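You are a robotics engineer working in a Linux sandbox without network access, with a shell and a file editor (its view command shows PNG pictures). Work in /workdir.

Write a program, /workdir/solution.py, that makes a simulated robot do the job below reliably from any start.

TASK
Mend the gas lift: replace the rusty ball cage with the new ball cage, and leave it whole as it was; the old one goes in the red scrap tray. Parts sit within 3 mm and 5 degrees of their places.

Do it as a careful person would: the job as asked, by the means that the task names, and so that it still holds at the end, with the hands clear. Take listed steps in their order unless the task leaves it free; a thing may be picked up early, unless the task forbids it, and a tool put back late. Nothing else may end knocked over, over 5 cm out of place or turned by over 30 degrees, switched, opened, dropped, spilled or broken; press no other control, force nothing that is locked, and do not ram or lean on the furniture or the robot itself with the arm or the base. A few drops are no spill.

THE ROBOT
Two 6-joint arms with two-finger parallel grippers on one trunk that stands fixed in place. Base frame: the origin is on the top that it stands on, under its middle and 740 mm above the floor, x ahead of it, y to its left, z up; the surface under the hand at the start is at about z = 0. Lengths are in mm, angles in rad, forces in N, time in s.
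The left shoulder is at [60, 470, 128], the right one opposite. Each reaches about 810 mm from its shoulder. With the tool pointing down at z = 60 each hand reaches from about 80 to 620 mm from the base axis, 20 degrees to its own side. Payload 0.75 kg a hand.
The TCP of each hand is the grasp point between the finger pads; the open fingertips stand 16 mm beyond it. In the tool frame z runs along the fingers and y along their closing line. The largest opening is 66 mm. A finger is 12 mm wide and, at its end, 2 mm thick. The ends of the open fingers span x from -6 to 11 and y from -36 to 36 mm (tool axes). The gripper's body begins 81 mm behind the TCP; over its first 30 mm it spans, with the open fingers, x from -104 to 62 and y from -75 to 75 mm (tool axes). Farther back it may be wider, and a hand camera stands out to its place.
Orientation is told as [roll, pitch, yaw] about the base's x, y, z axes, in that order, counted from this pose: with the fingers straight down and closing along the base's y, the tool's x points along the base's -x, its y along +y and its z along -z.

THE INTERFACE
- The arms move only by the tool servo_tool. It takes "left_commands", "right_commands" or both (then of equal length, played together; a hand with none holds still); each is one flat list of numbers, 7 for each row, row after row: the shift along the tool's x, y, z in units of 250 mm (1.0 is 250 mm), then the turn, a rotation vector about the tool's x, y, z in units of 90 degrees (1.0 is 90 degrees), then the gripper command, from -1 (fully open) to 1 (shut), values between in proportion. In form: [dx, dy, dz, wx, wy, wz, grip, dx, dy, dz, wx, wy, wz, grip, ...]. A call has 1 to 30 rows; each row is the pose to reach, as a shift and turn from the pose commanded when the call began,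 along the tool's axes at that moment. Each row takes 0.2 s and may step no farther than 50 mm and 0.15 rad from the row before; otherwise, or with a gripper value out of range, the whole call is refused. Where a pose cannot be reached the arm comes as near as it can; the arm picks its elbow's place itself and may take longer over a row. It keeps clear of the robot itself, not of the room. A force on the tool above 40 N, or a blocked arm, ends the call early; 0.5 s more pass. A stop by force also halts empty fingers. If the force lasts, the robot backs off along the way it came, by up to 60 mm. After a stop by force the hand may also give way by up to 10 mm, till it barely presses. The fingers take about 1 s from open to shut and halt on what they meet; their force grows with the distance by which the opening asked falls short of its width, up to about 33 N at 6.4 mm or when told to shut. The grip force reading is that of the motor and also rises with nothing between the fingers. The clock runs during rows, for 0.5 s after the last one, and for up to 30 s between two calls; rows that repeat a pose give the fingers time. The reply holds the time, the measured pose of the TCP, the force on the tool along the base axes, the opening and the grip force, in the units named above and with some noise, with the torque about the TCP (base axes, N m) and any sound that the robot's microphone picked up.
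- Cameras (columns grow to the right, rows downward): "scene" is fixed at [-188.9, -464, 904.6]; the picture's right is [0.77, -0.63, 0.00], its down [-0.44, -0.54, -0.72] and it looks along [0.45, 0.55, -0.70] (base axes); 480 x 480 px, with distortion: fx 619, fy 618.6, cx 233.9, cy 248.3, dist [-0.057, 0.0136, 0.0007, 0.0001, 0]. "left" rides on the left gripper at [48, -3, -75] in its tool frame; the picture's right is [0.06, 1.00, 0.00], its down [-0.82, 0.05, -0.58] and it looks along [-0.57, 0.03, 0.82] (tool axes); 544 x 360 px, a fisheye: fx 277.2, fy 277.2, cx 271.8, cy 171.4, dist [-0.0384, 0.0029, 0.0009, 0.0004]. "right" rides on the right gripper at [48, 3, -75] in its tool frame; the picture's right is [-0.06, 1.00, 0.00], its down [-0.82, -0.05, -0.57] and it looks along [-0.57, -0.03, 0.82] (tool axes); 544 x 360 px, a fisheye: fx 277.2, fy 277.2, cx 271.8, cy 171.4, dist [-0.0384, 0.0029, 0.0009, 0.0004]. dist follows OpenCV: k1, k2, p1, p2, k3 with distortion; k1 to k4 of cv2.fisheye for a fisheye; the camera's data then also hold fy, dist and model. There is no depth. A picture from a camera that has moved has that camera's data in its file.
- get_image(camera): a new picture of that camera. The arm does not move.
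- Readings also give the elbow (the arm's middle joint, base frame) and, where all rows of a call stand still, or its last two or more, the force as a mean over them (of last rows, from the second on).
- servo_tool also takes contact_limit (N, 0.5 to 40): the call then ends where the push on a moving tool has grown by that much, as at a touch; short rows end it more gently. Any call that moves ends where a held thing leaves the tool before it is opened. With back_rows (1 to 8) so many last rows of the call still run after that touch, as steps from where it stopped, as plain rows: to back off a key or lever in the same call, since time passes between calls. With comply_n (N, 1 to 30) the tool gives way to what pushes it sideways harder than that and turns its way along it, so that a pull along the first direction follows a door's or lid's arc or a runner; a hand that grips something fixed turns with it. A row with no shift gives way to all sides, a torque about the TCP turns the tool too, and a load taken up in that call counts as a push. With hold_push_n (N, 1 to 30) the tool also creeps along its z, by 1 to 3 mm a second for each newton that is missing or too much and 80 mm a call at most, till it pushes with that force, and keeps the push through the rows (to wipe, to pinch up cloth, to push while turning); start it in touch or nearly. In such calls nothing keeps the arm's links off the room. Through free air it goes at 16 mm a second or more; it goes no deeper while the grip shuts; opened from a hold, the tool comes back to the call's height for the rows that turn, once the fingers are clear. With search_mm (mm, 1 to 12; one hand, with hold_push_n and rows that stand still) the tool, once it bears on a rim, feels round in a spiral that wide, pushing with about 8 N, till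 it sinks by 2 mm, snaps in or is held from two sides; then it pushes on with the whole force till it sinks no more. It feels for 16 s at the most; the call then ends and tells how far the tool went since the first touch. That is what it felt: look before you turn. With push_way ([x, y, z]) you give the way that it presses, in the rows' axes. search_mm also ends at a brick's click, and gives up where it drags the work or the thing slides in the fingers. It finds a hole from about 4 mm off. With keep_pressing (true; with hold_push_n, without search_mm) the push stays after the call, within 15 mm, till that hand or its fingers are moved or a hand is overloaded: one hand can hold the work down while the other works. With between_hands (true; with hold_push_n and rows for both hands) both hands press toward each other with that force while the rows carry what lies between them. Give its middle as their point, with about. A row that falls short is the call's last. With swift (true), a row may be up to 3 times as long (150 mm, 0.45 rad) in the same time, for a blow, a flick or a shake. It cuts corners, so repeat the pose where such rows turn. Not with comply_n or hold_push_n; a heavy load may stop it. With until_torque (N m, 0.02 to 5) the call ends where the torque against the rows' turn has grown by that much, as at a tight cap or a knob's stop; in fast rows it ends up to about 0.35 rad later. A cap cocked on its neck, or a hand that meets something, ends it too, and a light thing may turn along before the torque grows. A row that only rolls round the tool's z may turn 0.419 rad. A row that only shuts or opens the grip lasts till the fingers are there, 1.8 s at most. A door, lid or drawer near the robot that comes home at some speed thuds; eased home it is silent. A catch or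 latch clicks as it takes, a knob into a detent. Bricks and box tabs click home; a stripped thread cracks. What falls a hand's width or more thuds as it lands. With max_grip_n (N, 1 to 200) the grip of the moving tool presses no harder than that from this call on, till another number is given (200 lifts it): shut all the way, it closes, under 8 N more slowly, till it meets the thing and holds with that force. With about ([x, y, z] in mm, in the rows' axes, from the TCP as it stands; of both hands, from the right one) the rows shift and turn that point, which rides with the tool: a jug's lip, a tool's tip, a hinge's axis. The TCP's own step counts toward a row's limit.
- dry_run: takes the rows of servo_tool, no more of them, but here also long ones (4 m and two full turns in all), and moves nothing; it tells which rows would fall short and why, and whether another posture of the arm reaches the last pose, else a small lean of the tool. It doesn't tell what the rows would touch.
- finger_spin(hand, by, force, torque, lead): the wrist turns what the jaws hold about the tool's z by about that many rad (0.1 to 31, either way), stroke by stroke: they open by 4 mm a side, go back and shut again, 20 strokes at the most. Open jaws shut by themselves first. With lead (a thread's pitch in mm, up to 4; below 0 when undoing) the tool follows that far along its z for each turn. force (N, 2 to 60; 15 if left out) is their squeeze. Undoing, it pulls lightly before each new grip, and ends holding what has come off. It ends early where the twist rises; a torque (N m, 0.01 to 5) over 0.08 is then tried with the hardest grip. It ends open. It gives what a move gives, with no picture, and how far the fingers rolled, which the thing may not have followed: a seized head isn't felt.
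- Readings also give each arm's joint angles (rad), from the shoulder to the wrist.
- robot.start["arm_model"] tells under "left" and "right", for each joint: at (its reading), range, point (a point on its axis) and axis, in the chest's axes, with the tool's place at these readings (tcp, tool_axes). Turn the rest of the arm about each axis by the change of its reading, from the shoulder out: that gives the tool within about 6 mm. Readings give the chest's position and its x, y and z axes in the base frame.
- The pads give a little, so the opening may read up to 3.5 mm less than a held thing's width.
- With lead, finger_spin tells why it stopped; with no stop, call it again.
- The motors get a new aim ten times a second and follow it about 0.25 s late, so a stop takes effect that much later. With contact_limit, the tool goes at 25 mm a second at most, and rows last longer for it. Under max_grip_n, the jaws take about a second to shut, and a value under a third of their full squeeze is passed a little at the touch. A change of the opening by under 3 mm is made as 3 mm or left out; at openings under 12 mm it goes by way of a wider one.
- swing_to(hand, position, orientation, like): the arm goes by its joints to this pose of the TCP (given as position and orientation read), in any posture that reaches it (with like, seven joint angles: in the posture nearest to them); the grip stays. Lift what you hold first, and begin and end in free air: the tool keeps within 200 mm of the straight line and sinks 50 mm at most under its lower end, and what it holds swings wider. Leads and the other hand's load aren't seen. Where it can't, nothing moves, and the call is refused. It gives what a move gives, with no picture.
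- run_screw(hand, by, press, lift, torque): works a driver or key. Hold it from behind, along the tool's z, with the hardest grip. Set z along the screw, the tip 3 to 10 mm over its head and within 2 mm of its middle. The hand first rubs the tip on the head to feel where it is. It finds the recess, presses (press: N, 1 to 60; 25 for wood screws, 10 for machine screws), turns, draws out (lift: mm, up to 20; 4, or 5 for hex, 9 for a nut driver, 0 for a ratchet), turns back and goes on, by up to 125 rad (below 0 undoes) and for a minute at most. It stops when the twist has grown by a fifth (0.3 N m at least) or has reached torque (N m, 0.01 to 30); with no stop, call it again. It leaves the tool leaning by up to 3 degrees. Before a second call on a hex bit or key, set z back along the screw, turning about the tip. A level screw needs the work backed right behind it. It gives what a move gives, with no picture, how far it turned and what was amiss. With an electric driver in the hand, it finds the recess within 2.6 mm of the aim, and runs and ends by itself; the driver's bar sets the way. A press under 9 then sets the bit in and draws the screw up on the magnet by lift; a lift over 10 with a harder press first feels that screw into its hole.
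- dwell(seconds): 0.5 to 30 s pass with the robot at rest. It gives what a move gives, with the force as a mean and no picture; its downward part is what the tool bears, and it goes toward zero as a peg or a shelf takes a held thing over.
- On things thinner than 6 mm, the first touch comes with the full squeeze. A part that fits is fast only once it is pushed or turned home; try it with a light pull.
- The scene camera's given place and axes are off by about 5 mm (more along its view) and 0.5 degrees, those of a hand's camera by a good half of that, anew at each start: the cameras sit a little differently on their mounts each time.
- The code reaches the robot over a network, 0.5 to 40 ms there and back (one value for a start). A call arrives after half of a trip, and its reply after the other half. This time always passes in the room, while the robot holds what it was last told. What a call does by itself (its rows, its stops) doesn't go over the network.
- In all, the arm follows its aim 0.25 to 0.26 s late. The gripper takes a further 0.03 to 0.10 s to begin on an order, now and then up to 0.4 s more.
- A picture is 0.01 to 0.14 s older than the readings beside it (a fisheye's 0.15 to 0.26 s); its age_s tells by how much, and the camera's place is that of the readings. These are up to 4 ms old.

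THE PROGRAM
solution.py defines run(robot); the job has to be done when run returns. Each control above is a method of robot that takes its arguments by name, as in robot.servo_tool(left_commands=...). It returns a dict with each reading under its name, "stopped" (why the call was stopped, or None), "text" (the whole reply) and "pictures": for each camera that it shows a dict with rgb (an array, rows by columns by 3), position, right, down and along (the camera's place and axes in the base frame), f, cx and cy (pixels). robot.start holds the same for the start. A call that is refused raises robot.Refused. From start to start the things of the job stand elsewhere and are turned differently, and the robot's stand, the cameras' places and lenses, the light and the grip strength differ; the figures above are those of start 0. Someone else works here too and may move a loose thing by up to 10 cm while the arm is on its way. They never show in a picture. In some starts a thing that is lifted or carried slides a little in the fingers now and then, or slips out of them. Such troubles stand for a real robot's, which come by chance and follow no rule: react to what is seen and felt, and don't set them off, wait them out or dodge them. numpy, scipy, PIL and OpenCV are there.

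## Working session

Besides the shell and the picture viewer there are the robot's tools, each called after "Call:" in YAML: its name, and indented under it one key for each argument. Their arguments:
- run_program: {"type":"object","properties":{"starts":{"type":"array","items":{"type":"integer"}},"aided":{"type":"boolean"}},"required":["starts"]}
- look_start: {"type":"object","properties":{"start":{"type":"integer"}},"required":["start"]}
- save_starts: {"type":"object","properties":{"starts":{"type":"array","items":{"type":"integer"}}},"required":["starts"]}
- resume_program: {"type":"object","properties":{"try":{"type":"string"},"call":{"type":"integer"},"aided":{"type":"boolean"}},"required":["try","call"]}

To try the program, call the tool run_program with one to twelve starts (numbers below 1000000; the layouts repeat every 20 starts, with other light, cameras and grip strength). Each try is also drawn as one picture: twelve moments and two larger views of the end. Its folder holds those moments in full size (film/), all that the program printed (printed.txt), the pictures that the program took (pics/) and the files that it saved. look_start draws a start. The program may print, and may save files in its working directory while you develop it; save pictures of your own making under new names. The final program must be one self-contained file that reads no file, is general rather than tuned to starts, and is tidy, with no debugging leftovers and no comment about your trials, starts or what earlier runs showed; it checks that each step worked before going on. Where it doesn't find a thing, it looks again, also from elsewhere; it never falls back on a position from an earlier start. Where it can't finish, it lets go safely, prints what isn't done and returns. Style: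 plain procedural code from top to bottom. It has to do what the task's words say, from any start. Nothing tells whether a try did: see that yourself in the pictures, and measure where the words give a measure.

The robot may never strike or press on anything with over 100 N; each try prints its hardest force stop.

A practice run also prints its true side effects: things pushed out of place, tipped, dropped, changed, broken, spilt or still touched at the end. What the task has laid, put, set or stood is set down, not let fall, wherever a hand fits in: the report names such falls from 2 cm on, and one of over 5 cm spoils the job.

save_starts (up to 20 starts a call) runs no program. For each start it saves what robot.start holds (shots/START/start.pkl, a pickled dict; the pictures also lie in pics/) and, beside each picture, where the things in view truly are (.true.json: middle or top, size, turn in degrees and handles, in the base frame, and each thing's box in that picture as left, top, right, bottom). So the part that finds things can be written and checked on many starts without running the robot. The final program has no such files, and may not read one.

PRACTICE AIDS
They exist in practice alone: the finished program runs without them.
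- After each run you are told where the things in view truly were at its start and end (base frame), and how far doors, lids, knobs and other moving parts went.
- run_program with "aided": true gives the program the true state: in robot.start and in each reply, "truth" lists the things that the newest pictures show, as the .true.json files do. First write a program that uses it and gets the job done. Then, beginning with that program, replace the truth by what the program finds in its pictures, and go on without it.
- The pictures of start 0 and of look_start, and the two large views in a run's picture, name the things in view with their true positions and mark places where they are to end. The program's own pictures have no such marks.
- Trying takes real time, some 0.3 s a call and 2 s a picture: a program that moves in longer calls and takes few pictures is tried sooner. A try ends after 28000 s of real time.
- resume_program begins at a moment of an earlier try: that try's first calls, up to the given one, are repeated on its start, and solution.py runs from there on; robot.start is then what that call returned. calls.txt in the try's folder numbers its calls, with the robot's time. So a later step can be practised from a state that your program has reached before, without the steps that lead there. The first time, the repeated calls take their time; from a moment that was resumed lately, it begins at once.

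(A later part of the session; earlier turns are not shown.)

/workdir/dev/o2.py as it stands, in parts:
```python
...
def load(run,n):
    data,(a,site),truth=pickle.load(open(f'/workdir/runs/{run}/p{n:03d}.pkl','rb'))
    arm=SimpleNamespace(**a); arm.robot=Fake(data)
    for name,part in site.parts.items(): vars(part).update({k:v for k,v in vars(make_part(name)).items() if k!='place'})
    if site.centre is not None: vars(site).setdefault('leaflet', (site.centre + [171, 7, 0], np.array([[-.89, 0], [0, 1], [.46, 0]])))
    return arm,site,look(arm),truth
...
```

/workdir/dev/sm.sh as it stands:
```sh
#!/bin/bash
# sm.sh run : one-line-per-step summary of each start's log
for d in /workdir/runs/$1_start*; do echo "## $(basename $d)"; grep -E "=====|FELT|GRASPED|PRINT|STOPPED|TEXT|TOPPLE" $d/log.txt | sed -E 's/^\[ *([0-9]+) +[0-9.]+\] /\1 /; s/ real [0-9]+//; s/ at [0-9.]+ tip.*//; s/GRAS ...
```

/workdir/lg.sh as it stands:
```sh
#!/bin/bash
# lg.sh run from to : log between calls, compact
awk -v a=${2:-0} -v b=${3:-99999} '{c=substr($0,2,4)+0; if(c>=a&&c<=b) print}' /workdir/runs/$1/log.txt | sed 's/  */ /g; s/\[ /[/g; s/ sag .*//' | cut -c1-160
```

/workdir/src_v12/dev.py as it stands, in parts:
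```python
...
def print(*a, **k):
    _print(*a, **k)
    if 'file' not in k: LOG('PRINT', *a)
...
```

Call:
run_program:
  starts: [172,173,174,175,176,177,178,179,180,181,182,183]
  aided: true

```text
start 172: the program ran to its end; ended at 799 s after 749 calls; force stops 0; side effects: none; picture: runs/055_start172/film.png
truly, at the start (base frame, mm): new ball cage middle [167.0, 12.0, 22.0], turned -90.0 degrees; outer column middle [287.0, -157.0, 153.0], turned -90.0 degrees; column end cap middle [287.0, -157.0, 243.0], turned -90.0 degrees; red scrap tray top [303.0, 34.0, 4.0], turned -83.0 degrees; arm pad middle [342.0, 378.0, 37.0], turned -90.0 degrees; pad plate middle [420.0, 378.0, 21.0], turned -90.0 degrees; armrest leaflet middle [566.0, 533.0, 133.0], turned -90.0 degrees; armrest column middle [367.0, 764.0, 105.0], turned -90.0 degrees; height trigger middle [227.0, 738.0, 31.0], turned -90.0 degrees; post collar middle [292.0, 778.0, 24.0], turned -90.0 degrees
truly, at the end (base frame, mm): new ball cage middle [287.0, -157.0, 219.0], turned -107.0 degrees; outer column middle [287.0, -157.0, 153.0], turned -80.0 degrees; column end cap middle [287.0, -157.0, 243.0], turned -83.0 degrees; red scrap tray top [303.0, 35.0, 4.0], turned -83.0 degrees; arm pad middle [342.0, 378.0, 37.0], turned -90.0 degrees; pad plate middle [420.0, 378.0, 21.0], turned -90.0 degrees; armrest leaflet middle [566.0, 533.0, 133.0], turned -90.0 degrees; armrest column middle [367.0, 764.0, 105.0], turned -90.0 degrees; height trigger middle [227.0, 738.0, 31.0], turned -90.0 degrees; post collar middle [292.0, 778.0, 24.0], turned -90.0 degrees
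Done: the new ball cage is in, the lift is whole, and the rusty cage lies in the scrap tray.

start 173: the program ran to its end; ended at 834 s after 763 calls; force stops 0; side effects: none; picture: runs/055_start173/film.png
truly, at the start (base frame, mm): new ball cage middle [167.0, 12.0, 22.0], turned -90.0 degrees; outer column middle [287.0, -157.0, 153.0], turned -90.0 degrees; column end cap middle [287.0, -157.0, 243.0], turned -90.0 degrees; red scrap tray top [302.0, 75.0, 4.0], turned -108.0 degrees; arm pad middle [342.0, 378.0, 37.0], turned -90.0 degrees; pad plate middle [420.0, 378.0, 21.0], turned -90.0 degrees; armrest leaflet middle [566.0, 533.0, 133.0], turned -90.0 degrees; armrest column middle [367.0, 764.0, 105.0], turned -90.0 degrees; height trigger middle [227.0, 738.0, 31.0], turned -90.0 degrees; post collar middle [292.0, 778.0, 24.0], turned -90.0 degrees
truly, at the end (base frame, mm): new ball cage middle [287.0, -157.0, 219.0], turned -106.0 degrees; outer column middle [288.0, -157.0, 153.0], turned -84.0 degrees; column end cap middle [288.0, -157.0, 243.0], turned -88.0 degrees; rusty ball cage middle [304.0, 74.0, 7.0], turned -95.0 degrees; red scrap tray top [301.0, 74.0, 4.0], turned -108.0 degrees; arm pad middle [342.0, 378.0, 37.0], turned -90.0 degrees; pad plate middle [420.0, 378.0, 21.0], turned -90.0 degrees; armrest leaflet middle [566.0, 533.0, 133.0], turned -90.0 degrees; armrest column middle [367.0, 764.0, 105.0], turned -90.0 degrees; height trigger middle [227.0, 738.0, 31.0], turned -90.0 degrees; post collar middle [292.0, 778.0, 24.0], turned -90.0 degrees
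fibre washer: it is not on the lift; trying again
Done: the new ball cage is in, the lift is whole, and the rusty cage lies in the scrap tray.

start 174: the program ran to its end; ended at 1030 s after 881 calls; force stops 0; side effects: none; picture: runs/055_start174/film.png
truly, at the start (base frame, mm): new ball cage middle [167.0, 12.0, 22.0], turned -90.0 degrees; outer column middle [287.0, -157.0, 153.0], turned -90.0 degrees; column end cap middle [287.0, -157.0, 243.0], turned -90.0 degrees; red scrap tray top [316.0, 64.0, 4.0], turned -93.0 degrees; arm pad middle [342.0, 378.0, 37.0], turned -90.0 degrees; pad plate middle [420.0, 378.0, 21.0], turned -90.0 degrees; armrest leaflet middle [566.0, 533.0, 133.0], turned -90.0 degrees; armrest column middle [367.0, 764.0, 105.0], turned -90.0 degrees; height trigger middle [227.0, 738.0, 31.0], turned -90.0 degrees; post collar middle [292.0, 778.0, 24.0], turned -90.0 degrees
truly, at the end (base frame, mm): new ball cage middle [287.0, -157.0, 219.0], turned -103.0 degrees; outer column middle [287.0, -157.0, 153.0], turned -79.0 degrees; column end cap middle [287.0, -157.0, 243.0], turned -87.0 degrees; rusty ball cage middle [321.0, 63.0, 7.0], turned -115.0 degrees; red scrap tray top [320.0, 60.0, 4.0], turned -93.0 degrees; arm pad middle [342.0, 378.0, 37.0], turned -90.0 degrees; pad plate middle [420.0, 378.0, 21.0], turned -90.0 degrees; armrest leaflet middle [566.0, 533.0, 133.0], turned -90.0 degrees; armrest column middle [367.0, 764.0, 105.0], turned -90.0 degrees; height trigger middle [227.0, 738.0, 31.0], turned -90.0 degrees; post collar middle [292.0, 778.0, 24.0], turned -90.0 degrees
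fibre washer: it is not on the lift; trying again
fibre washer: it is not in sight and may still be inside the column; trying again
Done: the new ball cage is in, the lift is whole, and the rusty cage lies in the scrap tray.

start 175: the program ran to its end; ended at 1124 s after 998 calls; force stops 0; side effects: none; picture: runs/055_start175/film.png
truly, at the start (base frame, mm): new ball cage middle [167.0, 83.0, 22.0], turned -90.0 degrees; outer column middle [287.0, -87.0, 153.0], turned -90.0 degrees; column end cap middle [287.0, -86.0, 243.0], turned -90.0 degrees; red scrap tray top [310.0, 119.0, 4.0], turned -66.0 degrees; arm pad middle [342.0, 449.0, 37.0], turned -90.0 degrees; pad plate middle [420.0, 449.0, 21.0], turned -90.0 degrees; armrest leaflet middle [566.0, 604.0, 133.0], turned -90.0 degrees; armrest column middle [367.0, 835.0, 105.0], turned -90.0 degrees
truly, at the end (base frame, mm): new ball cage middle [288.0, -87.0, 219.0], turned -100.0 degrees; outer column middle [287.0, -86.0, 153.0], turned -77.0 degrees; column end cap middle [287.0, -86.0, 243.0], turned -84.0 degrees; rusty ball cage middle [308.0, 98.0, 7.0], turned -20.0 degrees; red scrap tray top [305.0, 97.0, 4.0], turned -74.0 degrees; arm pad middle [342.0, 449.0, 37.0], turned -90.0 degrees; pad plate middle [420.0, 449.0, 21.0], turned -90.0 degrees; armrest leaflet middle [566.0, 604.0, 133.0], turned -90.0 degrees; armrest column middle [367.0, 835.0, 105.0], turned -90.0 degrees
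fibre washer: it is not on the lift; trying again
fibre washer: it slipped out of the fingers; trying again
rusty cage: it slipped out of the fingers; trying again
rusty cage: the fingers did not shut squarely on it (0.0 mm); trying again
rusty cage: it slipped out of the fingers; trying again
Done: the new ball cage is in, the lift is whole, and the rusty cage lies in the scrap tray.

start 176: the program ran to its end; ended at 967 s after 926 calls; force stops 0; side effects: none; picture: runs/055_start176/film.png
truly, at the start (base frame, mm): new ball cage middle [238.0, 12.0, 22.0], turned -90.0 degrees; outer column middle [358.0, -157.0, 153.0], turned -90.0 degrees; column end cap middle [358.0, -157.0, 243.0], turned -90.0 degrees; red scrap tray top [394.0, -3.0, 4.0], turned -94.0 degrees; arm pad middle [413.0, 378.0, 37.0], turned -90.0 degrees; pad plate middle [491.0, 378.0, 21.0], turned -90.0 degrees; height trigger middle [298.0, 738.0, 31.0], turned -90.0 degrees; armrest column middle [438.0, 764.0, 105.0], turned -90.0 degrees; armrest leaflet middle [637.0, 533.0, 133.0], turned -90.0 degrees; post collar middle [363.0, 778.0, 24.0], turned -90.0 degrees
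truly, at the end (base frame, mm): new ball cage middle [358.0, -157.0, 219.0], turned -117.0 degrees; outer column middle [358.0, -157.0, 153.0], turned -89.0 degrees; column end cap middle [358.0, -157.0, 243.0], turned -89.0 degrees; rusty ball cage middle [393.0, -8.0, 7.0], turned -133.0 degrees; red scrap tray top [393.0, -9.0, 4.0], turned -94.0 degrees; arm pad middle [413.0, 378.0, 37.0], turned -90.0 degrees; pad plate middle [491.0, 378.0, 21.0], turned -90.0 degrees; height trigger middle [298.0, 738.0, 31.0], turned -90.0 degrees; armrest column middle [438.0, 764.0, 105.0], turned -90.0 degrees; armrest leaflet middle [637.0, 533.0, 133.0], turned -90.0 degrees; post collar middle [363.0, 778.0, 24.0], turned -90.0 degrees
column: it sits askew in the fingers or jams, and needs a new hold; trying again
Done: the new ball cage is in, the lift is whole, and the rusty cage lies in the scrap tray.

start 177: the program ran to its end; ended at 843 s after 795 calls; force stops 0; side effects: none; picture: runs/055_start177/film.png
truly, at the start (base frame, mm): new ball cage middle [167.0, 83.0, 22.0], turned -90.0 degrees; outer column middle [287.0, -87.0, 153.0], turned -90.0 degrees; column end cap middle [287.0, -86.0, 243.0], turned -90.0 degrees; red scrap tray top [288.0, 117.0, 4.0], turned -85.0 degrees; arm pad middle [342.0, 449.0, 37.0], turned -90.0 degrees; pad plate middle [420.0, 449.0, 21.0], turned -90.0 degrees; armrest leaflet middle [566.0, 604.0, 133.0], turned -90.0 degrees; armrest column middle [367.0, 835.0, 105.0], turned -90.0 degrees
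truly, at the end (base frame, mm): new ball cage middle [287.0, -87.0, 219.0], turned -103.0 degrees; outer column middle [288.0, -86.0, 153.0], turned -87.0 degrees; column end cap middle [288.0, -86.0, 243.0], turned -89.0 degrees; rusty ball cage middle [292.0, 117.0, 7.0], turned -111.0 degrees; red scrap tray top [288.0, 118.0, 4.0], turned -85.0 degrees; arm pad middle [342.0, 449.0, 37.0], turned -90.0 degrees; pad plate middle [420.0, 449.0, 21.0], turned -90.0 degrees; armrest leaflet middle [566.0, 604.0, 133.0], turned -90.0 degrees; armrest column middle [367.0, 835.0, 105.0], turned -90.0 degrees
fibre washer: it is not on the lift; trying again
Done: the new ball cage is in, the lift is whole, and the rusty cage lies in the scrap tray.

start 178: the program ran to its end; ended at 907 s after 873 calls; force stops 0; side effects: none; picture: runs/055_start178/film.png
truly, at the start (base frame, mm): new ball cage middle [167.0, 83.0, 22.0], turned -90.0 degrees; outer column middle [287.0, -87.0, 153.0], turned -90.0 degrees; column end cap middle [287.0, -86.0, 243.0], turned -90.0 degrees; red scrap tray top [303.0, 57.0, 4.0], turned -79.0 degrees; arm pad middle [342.0, 449.0, 37.0], turned -90.0 degrees; pad plate middle [420.0, 449.0, 21.0], turned -90.0 degrees; armrest leaflet middle [566.0, 604.0, 133.0], turned -90.0 degrees; armrest column middle [367.0, 835.0, 105.0], turned -90.0 degrees
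truly, at the end (base frame, mm): new ball cage middle [287.0, -86.0, 219.0], turned -101.0 degrees; outer column middle [287.0, -86.0, 153.0], turned -90.0 degrees; column end cap middle [287.0, -86.0, 243.0], turned -90.0 degrees; rusty ball cage middle [302.0, 53.0, 7.0], turned -150.0 degrees; red scrap tray top [303.0, 51.0, 4.0], turned -78.0 degrees; arm pad middle [342.0, 449.0, 37.0], turned -90.0 degrees; pad plate middle [420.0, 449.0, 21.0], turned -90.0 degrees; armrest leaflet middle [566.0, 604.0, 133.0], turned -90.0 degrees; armrest column middle [367.0, 835.0, 105.0], turned -90.0 degrees
fibre washer: it is not on the lift; trying again
race: it slipped out of the fingers; trying again
Done: the new ball cage is in, the lift is whole, and the rusty cage lies in the scrap tray.

start 179: the program ran to its end; ended at 921 s after 866 calls; force stops 0; side effects: none; picture: runs/055_start179/film.png
truly, at the start (base frame, mm): new ball cage middle [167.0, 83.0, 22.0], turned -90.0 degrees; outer column middle [287.0, -87.0, 153.0], turned -90.0 degrees; column end cap middle [287.0, -86.0, 243.0], turned -90.0 degrees; red scrap tray top [295.0, 57.0, 4.0], turned -67.0 degrees; arm pad middle [342.0, 449.0, 37.0], turned -90.0 degrees; pad plate middle [420.0, 449.0, 21.0], turned -90.0 degrees; armrest leaflet middle [566.0, 604.0, 133.0], turned -90.0 degrees; armrest column middle [367.0, 835.0, 105.0], turned -90.0 degrees
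truly, at the end (base frame, mm): new ball cage middle [287.0, -86.0, 219.0], turned -97.0 degrees; outer column middle [287.0, -86.0, 153.0], turned -81.0 degrees; column end cap middle [287.0, -86.0, 243.0], turned -90.0 degrees; rusty ball cage middle [299.0, 56.0, 7.0], turned -150.0 degrees; red scrap tray top [295.0, 56.0, 4.0], turned -67.0 degrees; arm pad middle [342.0, 449.0, 37.0], turned -90.0 degrees; pad plate middle [420.0, 449.0, 21.0], turned -90.0 degrees; armrest leaflet middle [566.0, 604.0, 133.0], turned -90.0 degrees; armrest column middle [367.0, 835.0, 105.0], turned -90.0 degrees
fibre washer: it is not on the lift; trying again
race: it slipped out of the fingers; trying again
Done: the new ball cage is in, the lift is whole, and the rusty cage lies in the scrap tray.

start 180: the program ran to its end; ended at 839 s after 781 calls; force stops 0; side effects: none; picture: runs/055_start180/film.png
truly, at the start (base frame, mm): new ball cage middle [167.0, 12.0, 22.0], turned -90.0 degrees; outer column middle [287.0, -157.0, 153.0], turned -90.0 degrees; column end cap middle [287.0, -157.0, 243.0], turned -90.0 degrees; red scrap tray top [313.0, -16.0, 4.0], turned -108.0 degrees; arm pad middle [342.0, 378.0, 37.0], turned -90.0 degrees; pad plate middle [420.0, 378.0, 21.0], turned -90.0 degrees; armrest leaflet middle [566.0, 533.0, 133.0], turned -90.0 degrees; armrest column middle [367.0, 764.0, 105.0], turned -90.0 degrees; height trigger middle [227.0, 738.0, 31.0], turned -90.0 degrees; post collar middle [292.0, 778.0, 24.0], turned -90.0 degrees
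truly, at the end (base frame, mm): new ball cage middle [287.0, -157.0, 219.0], turned -106.0 degrees; outer column middle [287.0, -157.0, 153.0], turned -94.0 degrees; column end cap middle [287.0, -157.0, 243.0], turned -84.0 degrees; rusty ball cage middle [313.0, -22.0, 7.0], turned -157.0 degrees; red scrap tray top [313.0, -22.0, 4.0], turned -108.0 degrees; arm pad middle [342.0, 378.0, 37.0], turned -90.0 degrees; pad plate middle [420.0, 378.0, 21.0], turned -90.0 degrees; armrest leaflet middle [566.0, 533.0, 133.0], turned -90.0 degrees; armrest column middle [367.0, 764.0, 105.0], turned -90.0 degrees; height trigger middle [227.0, 738.0, 31.0], turned -90.0 degrees; post collar middle [292.0, 778.0, 24.0], turned -90.0 degrees
Done: the new ball cage is in, the lift is whole, and the rusty cage lies in the scrap tray.

start 181: the program ran to its end; ended at 784 s after 759 calls; force stops 0; side effects: none; picture: runs/055_start181/film.png
truly, at the start (base frame, mm): new ball cage middle [238.0, 12.0, 22.0], turned -90.0 degrees; outer column middle [358.0, -157.0, 153.0], turned -90.0 degrees; column end cap middle [358.0, -157.0, 243.0], turned -90.0 degrees; red scrap tray top [366.0, -19.0, 4.0], turned -95.0 degrees; arm pad middle [413.0, 378.0, 37.0], turned -90.0 degrees; pad plate middle [491.0, 378.0, 21.0], turned -90.0 degrees; height trigger middle [298.0, 738.0, 31.0], turned -90.0 degrees; armrest column middle [438.0, 764.0, 105.0], turned -90.0 degrees; armrest leaflet middle [637.0, 533.0, 133.0], turned -90.0 degrees; post collar middle [363.0, 778.0, 24.0], turned -90.0 degrees
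truly, at the end (base frame, mm): new ball cage middle [358.0, -157.0, 219.0], turned -111.0 degrees; outer column middle [358.0, -157.0, 153.0], turned -89.0 degrees; column end cap middle [358.0, -157.0, 243.0], turned -88.0 degrees; rusty ball cage middle [378.0, 12.0, 7.0], turned -79.0 degrees; red scrap tray top [365.0, -19.0, 4.0], turned -95.0 degrees; arm pad middle [413.0, 378.0, 37.0], turned -90.0 degrees; pad plate middle [491.0, 378.0, 21.0], turned -90.0 degrees; height trigger middle [298.0, 738.0, 31.0], turned -90.0 degrees; armrest column middle [438.0, 764.0, 105.0], turned -90.0 degrees; armrest leaflet middle [637.0, 533.0, 133.0], turned -90.0 degrees; post collar middle [363.0, 778.0, 24.0], turned -90.0 degrees
Done: the new ball cage is in, the lift is whole, and the rusty cage lies in the scrap tray.

start 182: the program ran to its end; ended at 873 s after 831 calls; force stops 0; side effects: none; picture: runs/055_start182/film.png
truly, at the start (base frame, mm): new ball cage middle [167.0, 83.0, 22.0], turned -90.0 degrees; outer column middle [287.0, -87.0, 153.0], turned -90.0 degrees; column end cap middle [287.0, -86.0, 243.0], turned -90.0 degrees; red scrap tray top [287.0, 102.0, 4.0], turned -59.0 degrees; arm pad middle [342.0, 449.0, 37.0], turned -90.0 degrees; pad plate middle [420.0, 449.0, 21.0], turned -90.0 degrees; armrest leaflet middle [566.0, 604.0, 133.0], turned -90.0 degrees; armrest column middle [367.0, 835.0, 105.0], turned -90.0 degrees
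truly, at the end (base frame, mm): new ball cage middle [288.0, -87.0, 219.0], turned -102.0 degrees; outer column middle [287.0, -86.0, 153.0], turned -86.0 degrees; column end cap middle [287.0, -86.0, 243.0], turned -89.0 degrees; rusty ball cage middle [292.0, 101.0, 7.0], turned -111.0 degrees; red scrap tray top [293.0, 97.0, 4.0], turned -59.0 degrees; arm pad middle [342.0, 449.0, 37.0], turned -90.0 degrees; pad plate middle [420.0, 449.0, 21.0], turned -90.0 degrees; armrest leaflet middle [566.0, 604.0, 133.0], turned -90.0 degrees; armrest column middle [367.0, 835.0, 105.0], turned -90.0 degrees
fibre washer: it is not on the lift; trying again
rusty cage: the fingers did not shut squarely on it (22.1 mm); trying again
Done: the new ball cage is in, the lift is whole, and the rusty cage lies in the scrap tray.

start 183: the program ran to its end; ended at 880 s after 785 calls; force stops 0; side effects: none; picture: runs/055_start183/film.png
truly, at the start (base frame, mm): new ball cage middle [167.0, 12.0, 22.0], turned -90.0 degrees; outer column middle [287.0, -157.0, 153.0], turned -90.0 degrees; column end cap middle [287.0, -157.0, 243.0], turned -90.0 degrees; red scrap tray top [264.0, 73.0, 4.0], turned -101.0 degrees; arm pad middle [342.0, 378.0, 37.0], turned -90.0 degrees; pad plate middle [420.0, 378.0, 21.0], turned -90.0 degrees; armrest leaflet middle [566.0, 533.0, 133.0], turned -90.0 degrees; armrest column middle [367.0, 764.0, 105.0], turned -90.0 degrees; height trigger middle [227.0, 738.0, 31.0], turned -90.0 degrees; post collar middle [292.0, 778.0, 24.0], turned -90.0 degrees
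truly, at the end (base frame, mm): new ball cage middle [287.0, -157.0, 219.0], turned -105.0 degrees; outer column middle [287.0, -157.0, 153.0], turned -80.0 degrees; column end cap middle [287.0, -157.0, 243.0], turned -83.0 degrees; rusty ball cage middle [266.0, 73.0, 7.0], turned -89.0 degrees; red scrap tray top [265.0, 73.0, 4.0], turned -101.0 degrees; arm pad middle [342.0, 378.0, 37.0], turned -90.0 degrees; pad plate middle [420.0, 378.0, 21.0], turned -90.0 degrees; armrest leaflet middle [566.0, 533.0, 133.0], turned -90.0 degrees; armrest column middle [367.0, 764.0, 105.0], turned -90.0 degrees; height trigger middle [227.0, 738.0, 31.0], turned -90.0 degrees; post collar middle [292.0, 778.0, 24.0], turned -90.0 degrees
Done: the new ball cage is in, the lift is whole, and the rusty cage lies in the scrap tray.
```

```bash
cd /workdir && dev/sm.sh 055 330 | awk '/^##/{p=($2~/172|175|181|182/)} p' | grep "##\|rusty\|fibre washer p"; grep -n "share_of\|tray" runs/055_start172/log.txt | sed -n 1,40p | cut -c1-120 | tail -14
```

```text
## 055_start172
153 fibre washer park | F -0.4 | G 22.9@0.5
219 rusty cage scrap | F -0.0 | G 22.6@1.8
413 fibre washer put_on | G 21.5@1.4 | F -0.5
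671 cap put_on | G 52.2@11.0 | ['snap'] | F 0.0 | Done: the new ball cage is in, the lift is whole, and the rusty cage lies in the scrap tray.
## 055_start175
144 fibre washer park | F -3.8 | fibre washer: it is not on the lift
318 rusty cage scrap | F -0.1 | G 22.0@1.7 | STOPPED stopped in row 4 (right hand): the held thing left the tool; the commanded pose is now the measured one | ['thud'] | rusty cage: it slipped out of the fingers | rusty cage: the fingers did not shut squarely on it (0.0 mm) | G 21.1@3.3 | STOPPED stopped in row 29 (right hand): 
625 fibre washer put_on | G 22.4@-0.2 | F -0.3
926 cap put_on | G 52.8@11.0 | ['snap'] | F 0.0 | Done: the new ball cage is in, the lift is whole, and the rusty cage lies in the scrap tray.
## 055_start181
160 fibre washer park | F -0.5 | G 23.2@0.4
226 rusty cage scrap | F -0.2 | G 22.7@2.0
419 fibre washer put_on | G 23.2@0.1 | F -0.4
694 cap put_on | G 51.0@10.9 | ['snap'] | F 0.2 | Done: the new ball cage is in, the lift is whole, and the rusty cage lies in the scrap tray.
## 055_start182
152 fibre washer park | F -3.9 | fibre washer: it is not on the lift
277 rusty cage scrap | F 0.0 | rusty cage: the fingers did not shut squarely on it (22.1 mm) | F -0.2 | G 22.1@2.4
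474 fibre washer put_on | G 22.1@0.8 | F -0.3
761 cap put_on | G 52.8@11.0 | ['snap'] | F 0.2 | Done: the new ball cage is in, the lift is whole, and the rusty cage lies in the scrap tray.
49:[  30   33.9] share_of 1.00 [ 305.0 -469.9    0.0]
101:[  68   75.6] share_of 1.00 [ 293.0 -394.2    0.0]
147:[ 101  113.0] share_of 1.00 [ 267.8 -340.1    0.0]
263:[ 171  201.1] share_of 1.00 [ 223.9 -287.8    0.0]
316:[ 209  245.3] share_of 1.00 [ 167.4 -249.7    0.0]
358:[ 240  279.5] tray [312.6  34.3   4.0] 0.17
361:[ 242  281.9] tray [312.1  30.5   4.0] 0.85
364:[ 244  285.9] tray [312.1  34.2   4.0] 0.55
369:[ 246  288.2] share_of 1.00 [309.8  29.8   4.0]
385:[ 259  301.2] share_of 0.81 [312.4  35.0   4.0]
595:[ 416  455.9] share_of 0.08 [ 227.6 -282.7   -0.6]
603:[ 420  466.6] share_of 0.09 [ 227.1 -283.1    0.7]
1056:[ 748  795.0] PRINT Done: the new ball cage is in, the lift is whole, and the rusty cage lies in the scrap tray.
```

View /workdir/runs/055_start172/film.png

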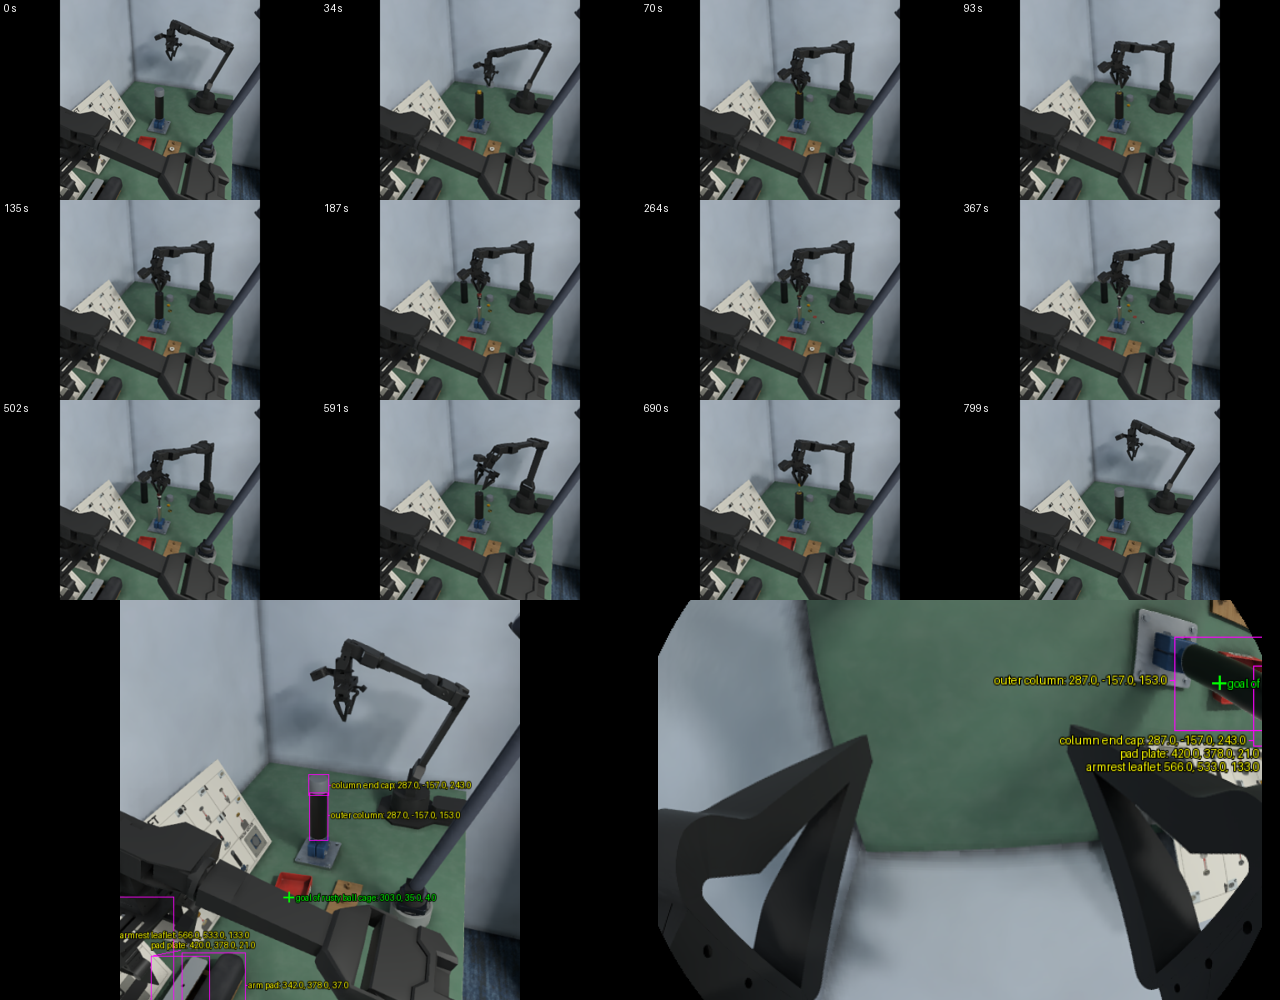

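```bash
cd /workdir && ./lg.sh 055_start172 255 260 | grep look; python3 - <<'EOF'
import pickle,glob
for f in sorted(glob.glob('/workdir/runs/055_start172/p0*.pkl')):
    d,s,t=pickle.load(open(f,'rb'))
    r=[(x['centre'],x.get('tilt')) for x in (t or []) if 'rusty' in x['name']]
    if r and r[0][0][2]<100: print(f[-8:],r)
EOF
./lg.sh 055_start175 318 470 | grep -v "nudge\|fit_part\|  *ease" | cut -c1-135
```

```text
[259 301.2] look p023 tip [313.5 28.0 59.3] w 37.4 
p023.pkl [([305.0, 38.0, 7.0], 0)]
p024.pkl [([305.0, 38.0, 7.0], 0)]
p025.pkl [([305.0, 38.0, 7.0], 0)]
p028.pkl [([305.0, 38.0, 7.0], 0)]
p036.pkl [([305.0, 38.0, 7.0], 0)]
p040.pkl [([305.0, 38.0, 7.0], 0)]
p041.pkl [([305.0, 38.0, 7.0], 0)]
p053.pkl [([305.0, 38.0, 7.0], 0)]
[318 366.4] slide [170.8 -242.7 28.9] miss [0.4 0.8 0.9] F [-1.8 -2.6 -3.0]
[318 366.4] ===== rusty cage scrap real 526
[319 367.3] grip 37 -> 35.9 tip [171.6 -241.8 29.9] F [-0.5 -2.8 -2.5]
[320 371.4] travel True [276.5 -84.7 263.5] miss [-1.9 -2.5 6.3] [0.9 -0.4 0.1]
[321 371.4] look p027 tip [274.6 -87.2 269.8] w 35.9 
[321 371.4] fit_lift 0.64 moves tip by [0.2 0.5 0.0] off [-0.2 -0.3 0.4 1.4 1.9 0.4] [276.5 -84.5]
[322 373.3] slide [276.5 -84.5 235.0] miss [-0.2 -0.0 2.0] F [3.9 7.0 4.9]
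[323 374.6] grip 14 -> 14.1 tip [276.0 -84.2 236.6] F [0.4 -0.6 -1.2]
[323 374.6] descend [276.0 -84.2 236.6] to [276.5 -84.5 213.0] (6.0,) F [0.4 -0.6 -1.2]
[330 379.8] descended True miss [0.3 -0.1 8.9]
[332 381.9] grip 37 -> 37.0 tip [275.6 -83.8 221.8] F [2.0 2.7 1.5]
[332 381.9] FELT rusty cage -0.1 at 221.9 tip [275.6 -83.8 221.8] ()
[332 381.9] descend [275.6 -83.8 221.8] to [276.5 -84.5 217.9] () F [2.0 2.7 1.5]
[334 383.4] descended False miss [-0.4 1.0 -0.2]
[335 384.7] grip 0 -> 22.0 tip [276.7 -85.2 217.6] F [-4.7 -6.8 0.1]
[335 384.7] GRASPED rusty cage w 22.0 tip-foot [0.1 -0.7 1.7]
[336 386.6] slide [276.7 -85.2 263.5] miss [-1.1 0.1 -0.3] F [-4.2 -8.2 -6.7]
[337 388.2] travel True [290.6 -101.0 280.0] miss [-1.0 0.7 -2.8] [-0.2 0.2 -0.0]
[338 388.2] look p028 tip [289.6 -100.3 277.2] w 21.3 []
[338 388.2] tray [272.5 -37.1 4.0] 0.00
[339 388.2] STOPPED stopped in row 4 (right hand): the held thing left the tool; the commanded pose is now the measured one
[339 388.2] TEXT ['heard: thud']
[339 390.2] PRINT rusty cage: it slipped out of the fingers; trying again
[340 391.7] grip 37 -> 37.0 tip [340.6 -148.6 277.1] F [-4.1 -4.3 -4.1]
[341 393.7] travel True [340.8 -148.4 170.0] miss [1.3 1.1 3.3] [0.4 -0.3 -0.2]
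[342 393.7] look p029 tip [342.1 -147.3 173.3] w 37.0 
[342 393.7] identify rusty cage None None
[343 396.7] travel True [347.5 -247.2 170.0] miss [1.6 -0.5 -2.6] [0.3 0.2 0.1]
[344 396.7] look p030 tip [349.1 -247.7 167.4] w 37.0 
[344 396.7] identify rusty cage None None
[345 399.6] travel True [290.6 -101.0 280.0] miss [-2.5 -0.9 3.2] [0.0 -0.4 -0.0]
[346 399.6] look p031 tip [288.1 -101.9 283.2] w 37.0 
[346 399.6] identify rusty cage [368.4 64.1 0.0] [0.0 0.0 1.0]
[347 402.1] grip 37 -> 37.0 tip [288.0 -101.9 283.2] F [2.4 2.1 1.6]
[348 408.9] travel True [368.4 64.1 35.3] miss [-1.7 -0.6 0.3] [-0.1 -0.1 -0.0]
[349 408.9] look p032 tip [366.7 63.5 35.6] w 37.0 
[349 408.9] identify rusty cage [370.1 63.9 0.0] [0.0 0.0 1.0]
[350 410.6] slide [370.1 63.9 14.0] miss [2.5 2.4 16.4] F [-6.3 -16.7 1.2]
[350 410.6] descend [372.6 66.3 30.4] to [370.1 63.9 -14.0] () F [-6.3 -16.7 1.2]
[355 414.3] descended True miss [3.2 1.9 44.4]
[357 416.4] grip 0 -> 0.0 tip [372.5 67.2 31.3] F [-3.7 -10.1 1.3]
[358 417.9] grip 37 -> 37.0 tip [372.6 67.8 31.6] F [-3.4 -8.9 3.1]
[359 419.5] slide [372.6 67.8 54.9] miss [1.0 0.4 -1.4] F [0.9 0.0 -2.6]
[359 419.5] PRINT rusty cage: the fingers did not shut squarely on it (0.0 mm); trying again
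[360 420.5] grip 37 -> 37.0 tip [373.6 68.3 53.8] F [-0.8 -3.8 -3.0]
[361 426.2] travel True [290.6 -101.0 280.0] miss [0.0 -1.1 -0.9] [-0.1 0.1 -0.4]
[362 426.2] look p033 tip [290.6 -102.1 279.1] w 37.0 
[362 426.2] identify rusty cage [376.2 42.2 0.0] [0.0 0.0 1.0]
[363 429.1] grip 37 -> 37.0 tip [291.0 -102.1 279.8] F [-2.8 -4.5 -5.1]
[364 438.9] travel True [376.2 42.2 35.3] miss [-0.4 0.4 -0.7] [-0.3 0.1 0.2]
[365 438.9] look p034 tip [375.8 42.6 34.6] w 37.0 
[365 438.9] identify rusty cage None None
[366 445.0] travel True [398.9 -205.2 280.0] miss [0.1 -0.0 -2.2] [0.1 0.6 -0.2]
[367 445.0] look p035 tip [399.0 -205.2 277.8] w 37.0 
[367 445.0] identify rusty cage [376.0 41.3 0.0] [0.0 0.0 1.0]
[368 448.6] grip 37 -> 37.0 tip [399.1 -204.8 278.8] F [-4.6 -3.5 -5.0]
[370 464.6] travel True [376.0 41.3 35.3] miss [0.5 5.1 4.2] [0.5 -0.4 0.5]
[371 464.6] look p036 tip [376.5 46.4 39.5] w 37.0 
[371 464.6] identify rusty cage [376.6 42.2 0.0] [0.0 0.0 1.0]
[372 466.5] slide [376.6 42.2 14.0] miss [0.6 0.3 -2.9] F [-4.6 -12.8 -1.9]
[372 466.5] descend [377.2 42.5 11.1] to [376.6 42.2 -14.0] () F [-4.6 -12.8 -1.9]
[386 476.9] descended True miss [1.3 -0.0 16.4]
[388 479.0] grip 0 -> 21.1 tip [375.6 45.5 3.3] F [-1.9 0.0 3.2]
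[388 479.0] GRASPED rusty cage w 21.1 tip-foot [-1.0 3.3 3.3]
[389 480.7] slide [375.6 45.5 38.3] miss [1.0 0.4 -3.4] F [4.1 10.7 -1.0]
[390 480.7] STOPPED stopped in row 29 (right hand): the held thing left the tool; the commanded pose is now the measured one
[390 480.7] TEXT ['heard: thud']
[390 487.6] PRINT rusty cage: it slipped out of the fingers; trying again
[390 487.6] ===== column park real 690
[391 489.4] grip 63 -> 63.5 tip [398.6 -240.6 274.1] F [-1.4 -2.7 -2.5]
[392 492.3] travel True [425.1 -276.3 229.5] miss [-0.5 -1.5 -2.6] [0.3 0.4 -0.4]
[393 492.3] look p037 tip [424.6 -277.8 226.9] w 63.5 
[393 492.3] identify column [431.8 -272.9 -2.7] [0.0 0.0 1.0]
[394 494.1] grip 63 -> 63.5 tip [424.6 -278.0 226.6] F [3.0 2.3 3.8]
[395 496.8] travel True [431.8 -272.9 186.8] miss [-3.1 0.4 -0.6] [0.1 -0.1 -0.1]
[396 496.8] look p038 tip [430.9 -271.3 181.8] w 63.5 
[396 496.8] identify column [428.9 -272.6 -1.2] [0.0 0.0 1.0]
[397 499.8] slide [428.9 -272.6 115.8] miss [-1.2 0.2 -1.5] F [1.6 0.8 0.3]
[398 499.8] look p039 tip [430.0 -271.2 109.9] w 63.5 
[398 499.8] descend [427.8 -272.4 114.3] to [432.0 -272.2 105.9] () F [1.6 0.8 0.3]
[423 518.8] descended True miss [-1.8 -1.0 2.7]
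[425 521.3] grip 0 -> 49.6 tip [431.5 -272.3 103.7] F [2.8 1.7 0.1]
[425 521.3] GRASPED column w 49.6 tip-foot [0.2 -1.1 109.1]
[426 523.1] slide [431.5 -272.3 138.7] miss [-3.2 -1.5 -5.7] F [-1.3 -1.4 -8.6]
[427 525.6] travel True [473.7 -397.0 110.0] miss [-1.4 0.4 -1.8] [0.2 0.5 0.2]
[428 525.6] look p040 tip [475.7 -395.6 210.9] w 49.6 [('outer', [484.0, -399.0, 187.0], 0), ('colum', [315.0, -472.0, 18.0], 0)]
[428 525.6] load column [56.5 -0.8 103.3] [-30.3 0.4]
[429 527.6] slide [473.7 -397.0 14.0] miss [-3.3 0.5 -1.3] F [1.5 1.7 -2.4]
[429 527.6] descend [470.4 -396.5 12.7] to [473.7 -397.0 -16.0] () F [1.5 1.7 -2.4]
[440 535.8] descended True miss [3.1 0.9 18.0]
[442 537.8] grip 63 -> 62.5 tip [471.9 -399.1 105.6] F [-4.6 -2.2 -0.5]
[443 540.4] slide [471.9 -399.1 183.2] miss [1.5 0.0 3.8] F [-4.7 -1.1 -4.5]
[444 541.7] grip 37 -> 36.7 tip [473.7 -398.9 187.8] F [-0.2 -0.8 -1.6]
[445 546.7] travel True [390.7 -246.1 75.3] miss [0.7 1.6 -2.4] [-0.2 -0.2 -0.1]
[446 546.7] look p041 tip [391.4 -244.5 72.9] w 36.7 
[446 546.7] identify rusty cage [441.5 -172.9 0.0] [0.0 0.0 1.0]
[447 548.4] grip 37 -> 36.7 tip [391.7 -245.0 72.8] F [3.0 2.4 -0.4]
[448 551.0] travel True [441.5 -172.9 35.3] miss [1.6 2.5 3.7] [0.2 -0.8 0.1]
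[449 551.0] look p042 tip [443.1 -170.3 39.0] w 36.7 
[449 551.0] identify rusty cage [443.6 -172.6 0.0] [0.0 0.0 1.0]
[450 553.4] slide [443.6 -172.6 14.0] miss [0.3 -1.5 1.4] F [3.4 1.5 0.8]
[450 553.4] descend [443.8 -174.1 15.4] to [443.6 -172.6 -14.0] () F [3.4 1.5 0.8]
[458 559.3] descended True miss [-0.2 -0.2 16.5]
[460 561.4] grip 0 -> 21.3 tip [442.1 -172.2 2.8] F [-6.0 -3.4 0.1]
[460 561.4] GRASPED rusty cage w 21.3 tip-foot [-1.5 0.4 2.8]
[461 563.2] slide [442.1 -172.2 37.8] miss [-0.4 0.1 -0.3] F [-2.1 -1.9 -2.9]
[462 568.1] travel True [446.5 -366.4 250.0] miss [2.9 0.2 -2.6] [0.2 0.3 0.0]
[463 571.7] travel True [290.6 -101.0 280.0] miss [-0.7 -1.3 5.1] [-0.3 -0.6 0.1]
[464 571.7] look p043 tip [289.9 -102.3 285.1] w 21.1 []
[464 571.7] tray [299.5 97.7 4.0] 0.04
[465 574.1] travel True [398.9 -205.2 280.0] miss [0.3 -1.6 1.6] [0.2 0.1 -0.3]
[466 574.1] look p044 tip [399.3 -206.7 281.6] w 21.1 []
[466 574.1] tray [297.2 92.4 4.0] 0.76
[467 579.8] travel True [244.3 35.4 159.1] miss [-1.1 1.3 -7.4] [-0.5 -0.5 -0.1]
[468 579.8] look p045 tip [243.3 36.7 152.1] w 21.1 [('rusty', [256.0, 36.0, 150.0], 174)]
[468 579.8] tray [294.2 100.3 4.0] 0.55
[469 582.5] travel True [294.2 100.3 114.0] miss [-0.5 -1.5 10.0] [0.8 -0.5 0.1]
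[470 582.5] look p046 tip [293.7 98.8 124.4] w 21.1 [('rusty', [306.0, 98.0, 122.0], 175)]
[470 582.5] load rusty cage [2.3 -0.1 20.9] [-22.6 1.1]
[470 582.5] share_of 1.00 [292.3 95.6 4.0]
```

```bash
cd /workdir; echo; grep -h " leaflet " runs/05[15]_start*/log.txt runs/049_start*/log.txt | sed 's/.*leaflet//' | sort | uniq -c | sort -rn | head -40
```

```text
      1  [80.8  6.7  0.0] [13.2 55.5  0.0]
      1  [80.3  7.5  0.0] [12.4 55.6  0.0]
      1  [186.6  -9.7   0.0] [ 0.8 57.0  0.0]
      1  [179.6 -37.6   0.0] [-8.5 56.4  0.0]
      1  [179.0 -37.9   0.0] [-8.5 56.4  0.0]
      1  [177.7 -54.5   0.0] [-3.9 56.9  0.0]
      1  [175.9 -17.2   0.0] [-8.8 56.3  0.0]
      1  [175.8  20.7   0.0] [-0.0 57.0  0.0]
      1  [175.7   9.4   0.0] [ 0.0 57.0  0.0]
      1  [175.6 -11.8   0.0] [ 0.3 57.0  0.0]
      1  [175.1 -12.7   0.0] [ 0.4 57.0  0.0]
      1  [174.2  -2.4   0.0] [ 3.7 56.9  0.0]
      1  [168.4   2.8   0.0] [ 2.4 56.9  0.0]
      1  [168.3 -46.6   0.0] [-8.4 56.4  0.0]
      1  [166.1 -41.0   0.0] [-11.2  55.9   0.0]
      1  [163.1 -10.8   0.0] [ 0.7 57.0  0.0]
      1  [161.0 -50.3   0.0] [-1.2 57.0  0.0]
      1  [158.4 -35.8   0.0] [-2.6 56.9  0.0]
      1  [157.9  -7.3   0.0] [ 0.3 57.0  0.0]
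      1  [151.8 -51.4   0.0] [ 1.3 57.0  0.0]
      1  [151.8 -51.3   0.0] [ 1.4 57.0  0.0]
      1  [150.6 -46.7   0.0] [ 2.7 56.9  0.0]
      1  [149.6 -46.7   0.0] [ 2.9 56.9  0.0]
      1  [141.0 -35.9   0.0] [ 3.7 56.9  0.0]
      1  [141.0 -35.8   0.0] [ 3.7 56.9  0.0]
      1  [139.7   2.4   0.0] [ 0.1 57.0  0.0]
      1  [139.6   2.0   0.0] [ 0.1 57.0  0.0]
      1  [136.8  -8.9   0.0] [ 1.9 57.0  0.0]
      1  [136.6  -9.2   0.0] [ 1.9 57.0  0.0]
      1  [133.7 -50.5   0.0] [ 1.7 57.0  0.0]
      1  [133.5 -50.3   0.0] [ 1.7 57.0  0.0]
      1  [130.9 -43.6   0.0] [ 1.2 57.0  0.0]
      1  [130.5 -43.6   0.0] [ 1.2 57.0  0.0]
      1  [130.3 -43.7   0.0] [ 1.1 57.0  0.0]
      1  [129.7 -34.7   0.0] [ 3.8 56.9  0.0]
      1  [129.6 -35.0   0.0] [ 3.9 56.9  0.0]
```

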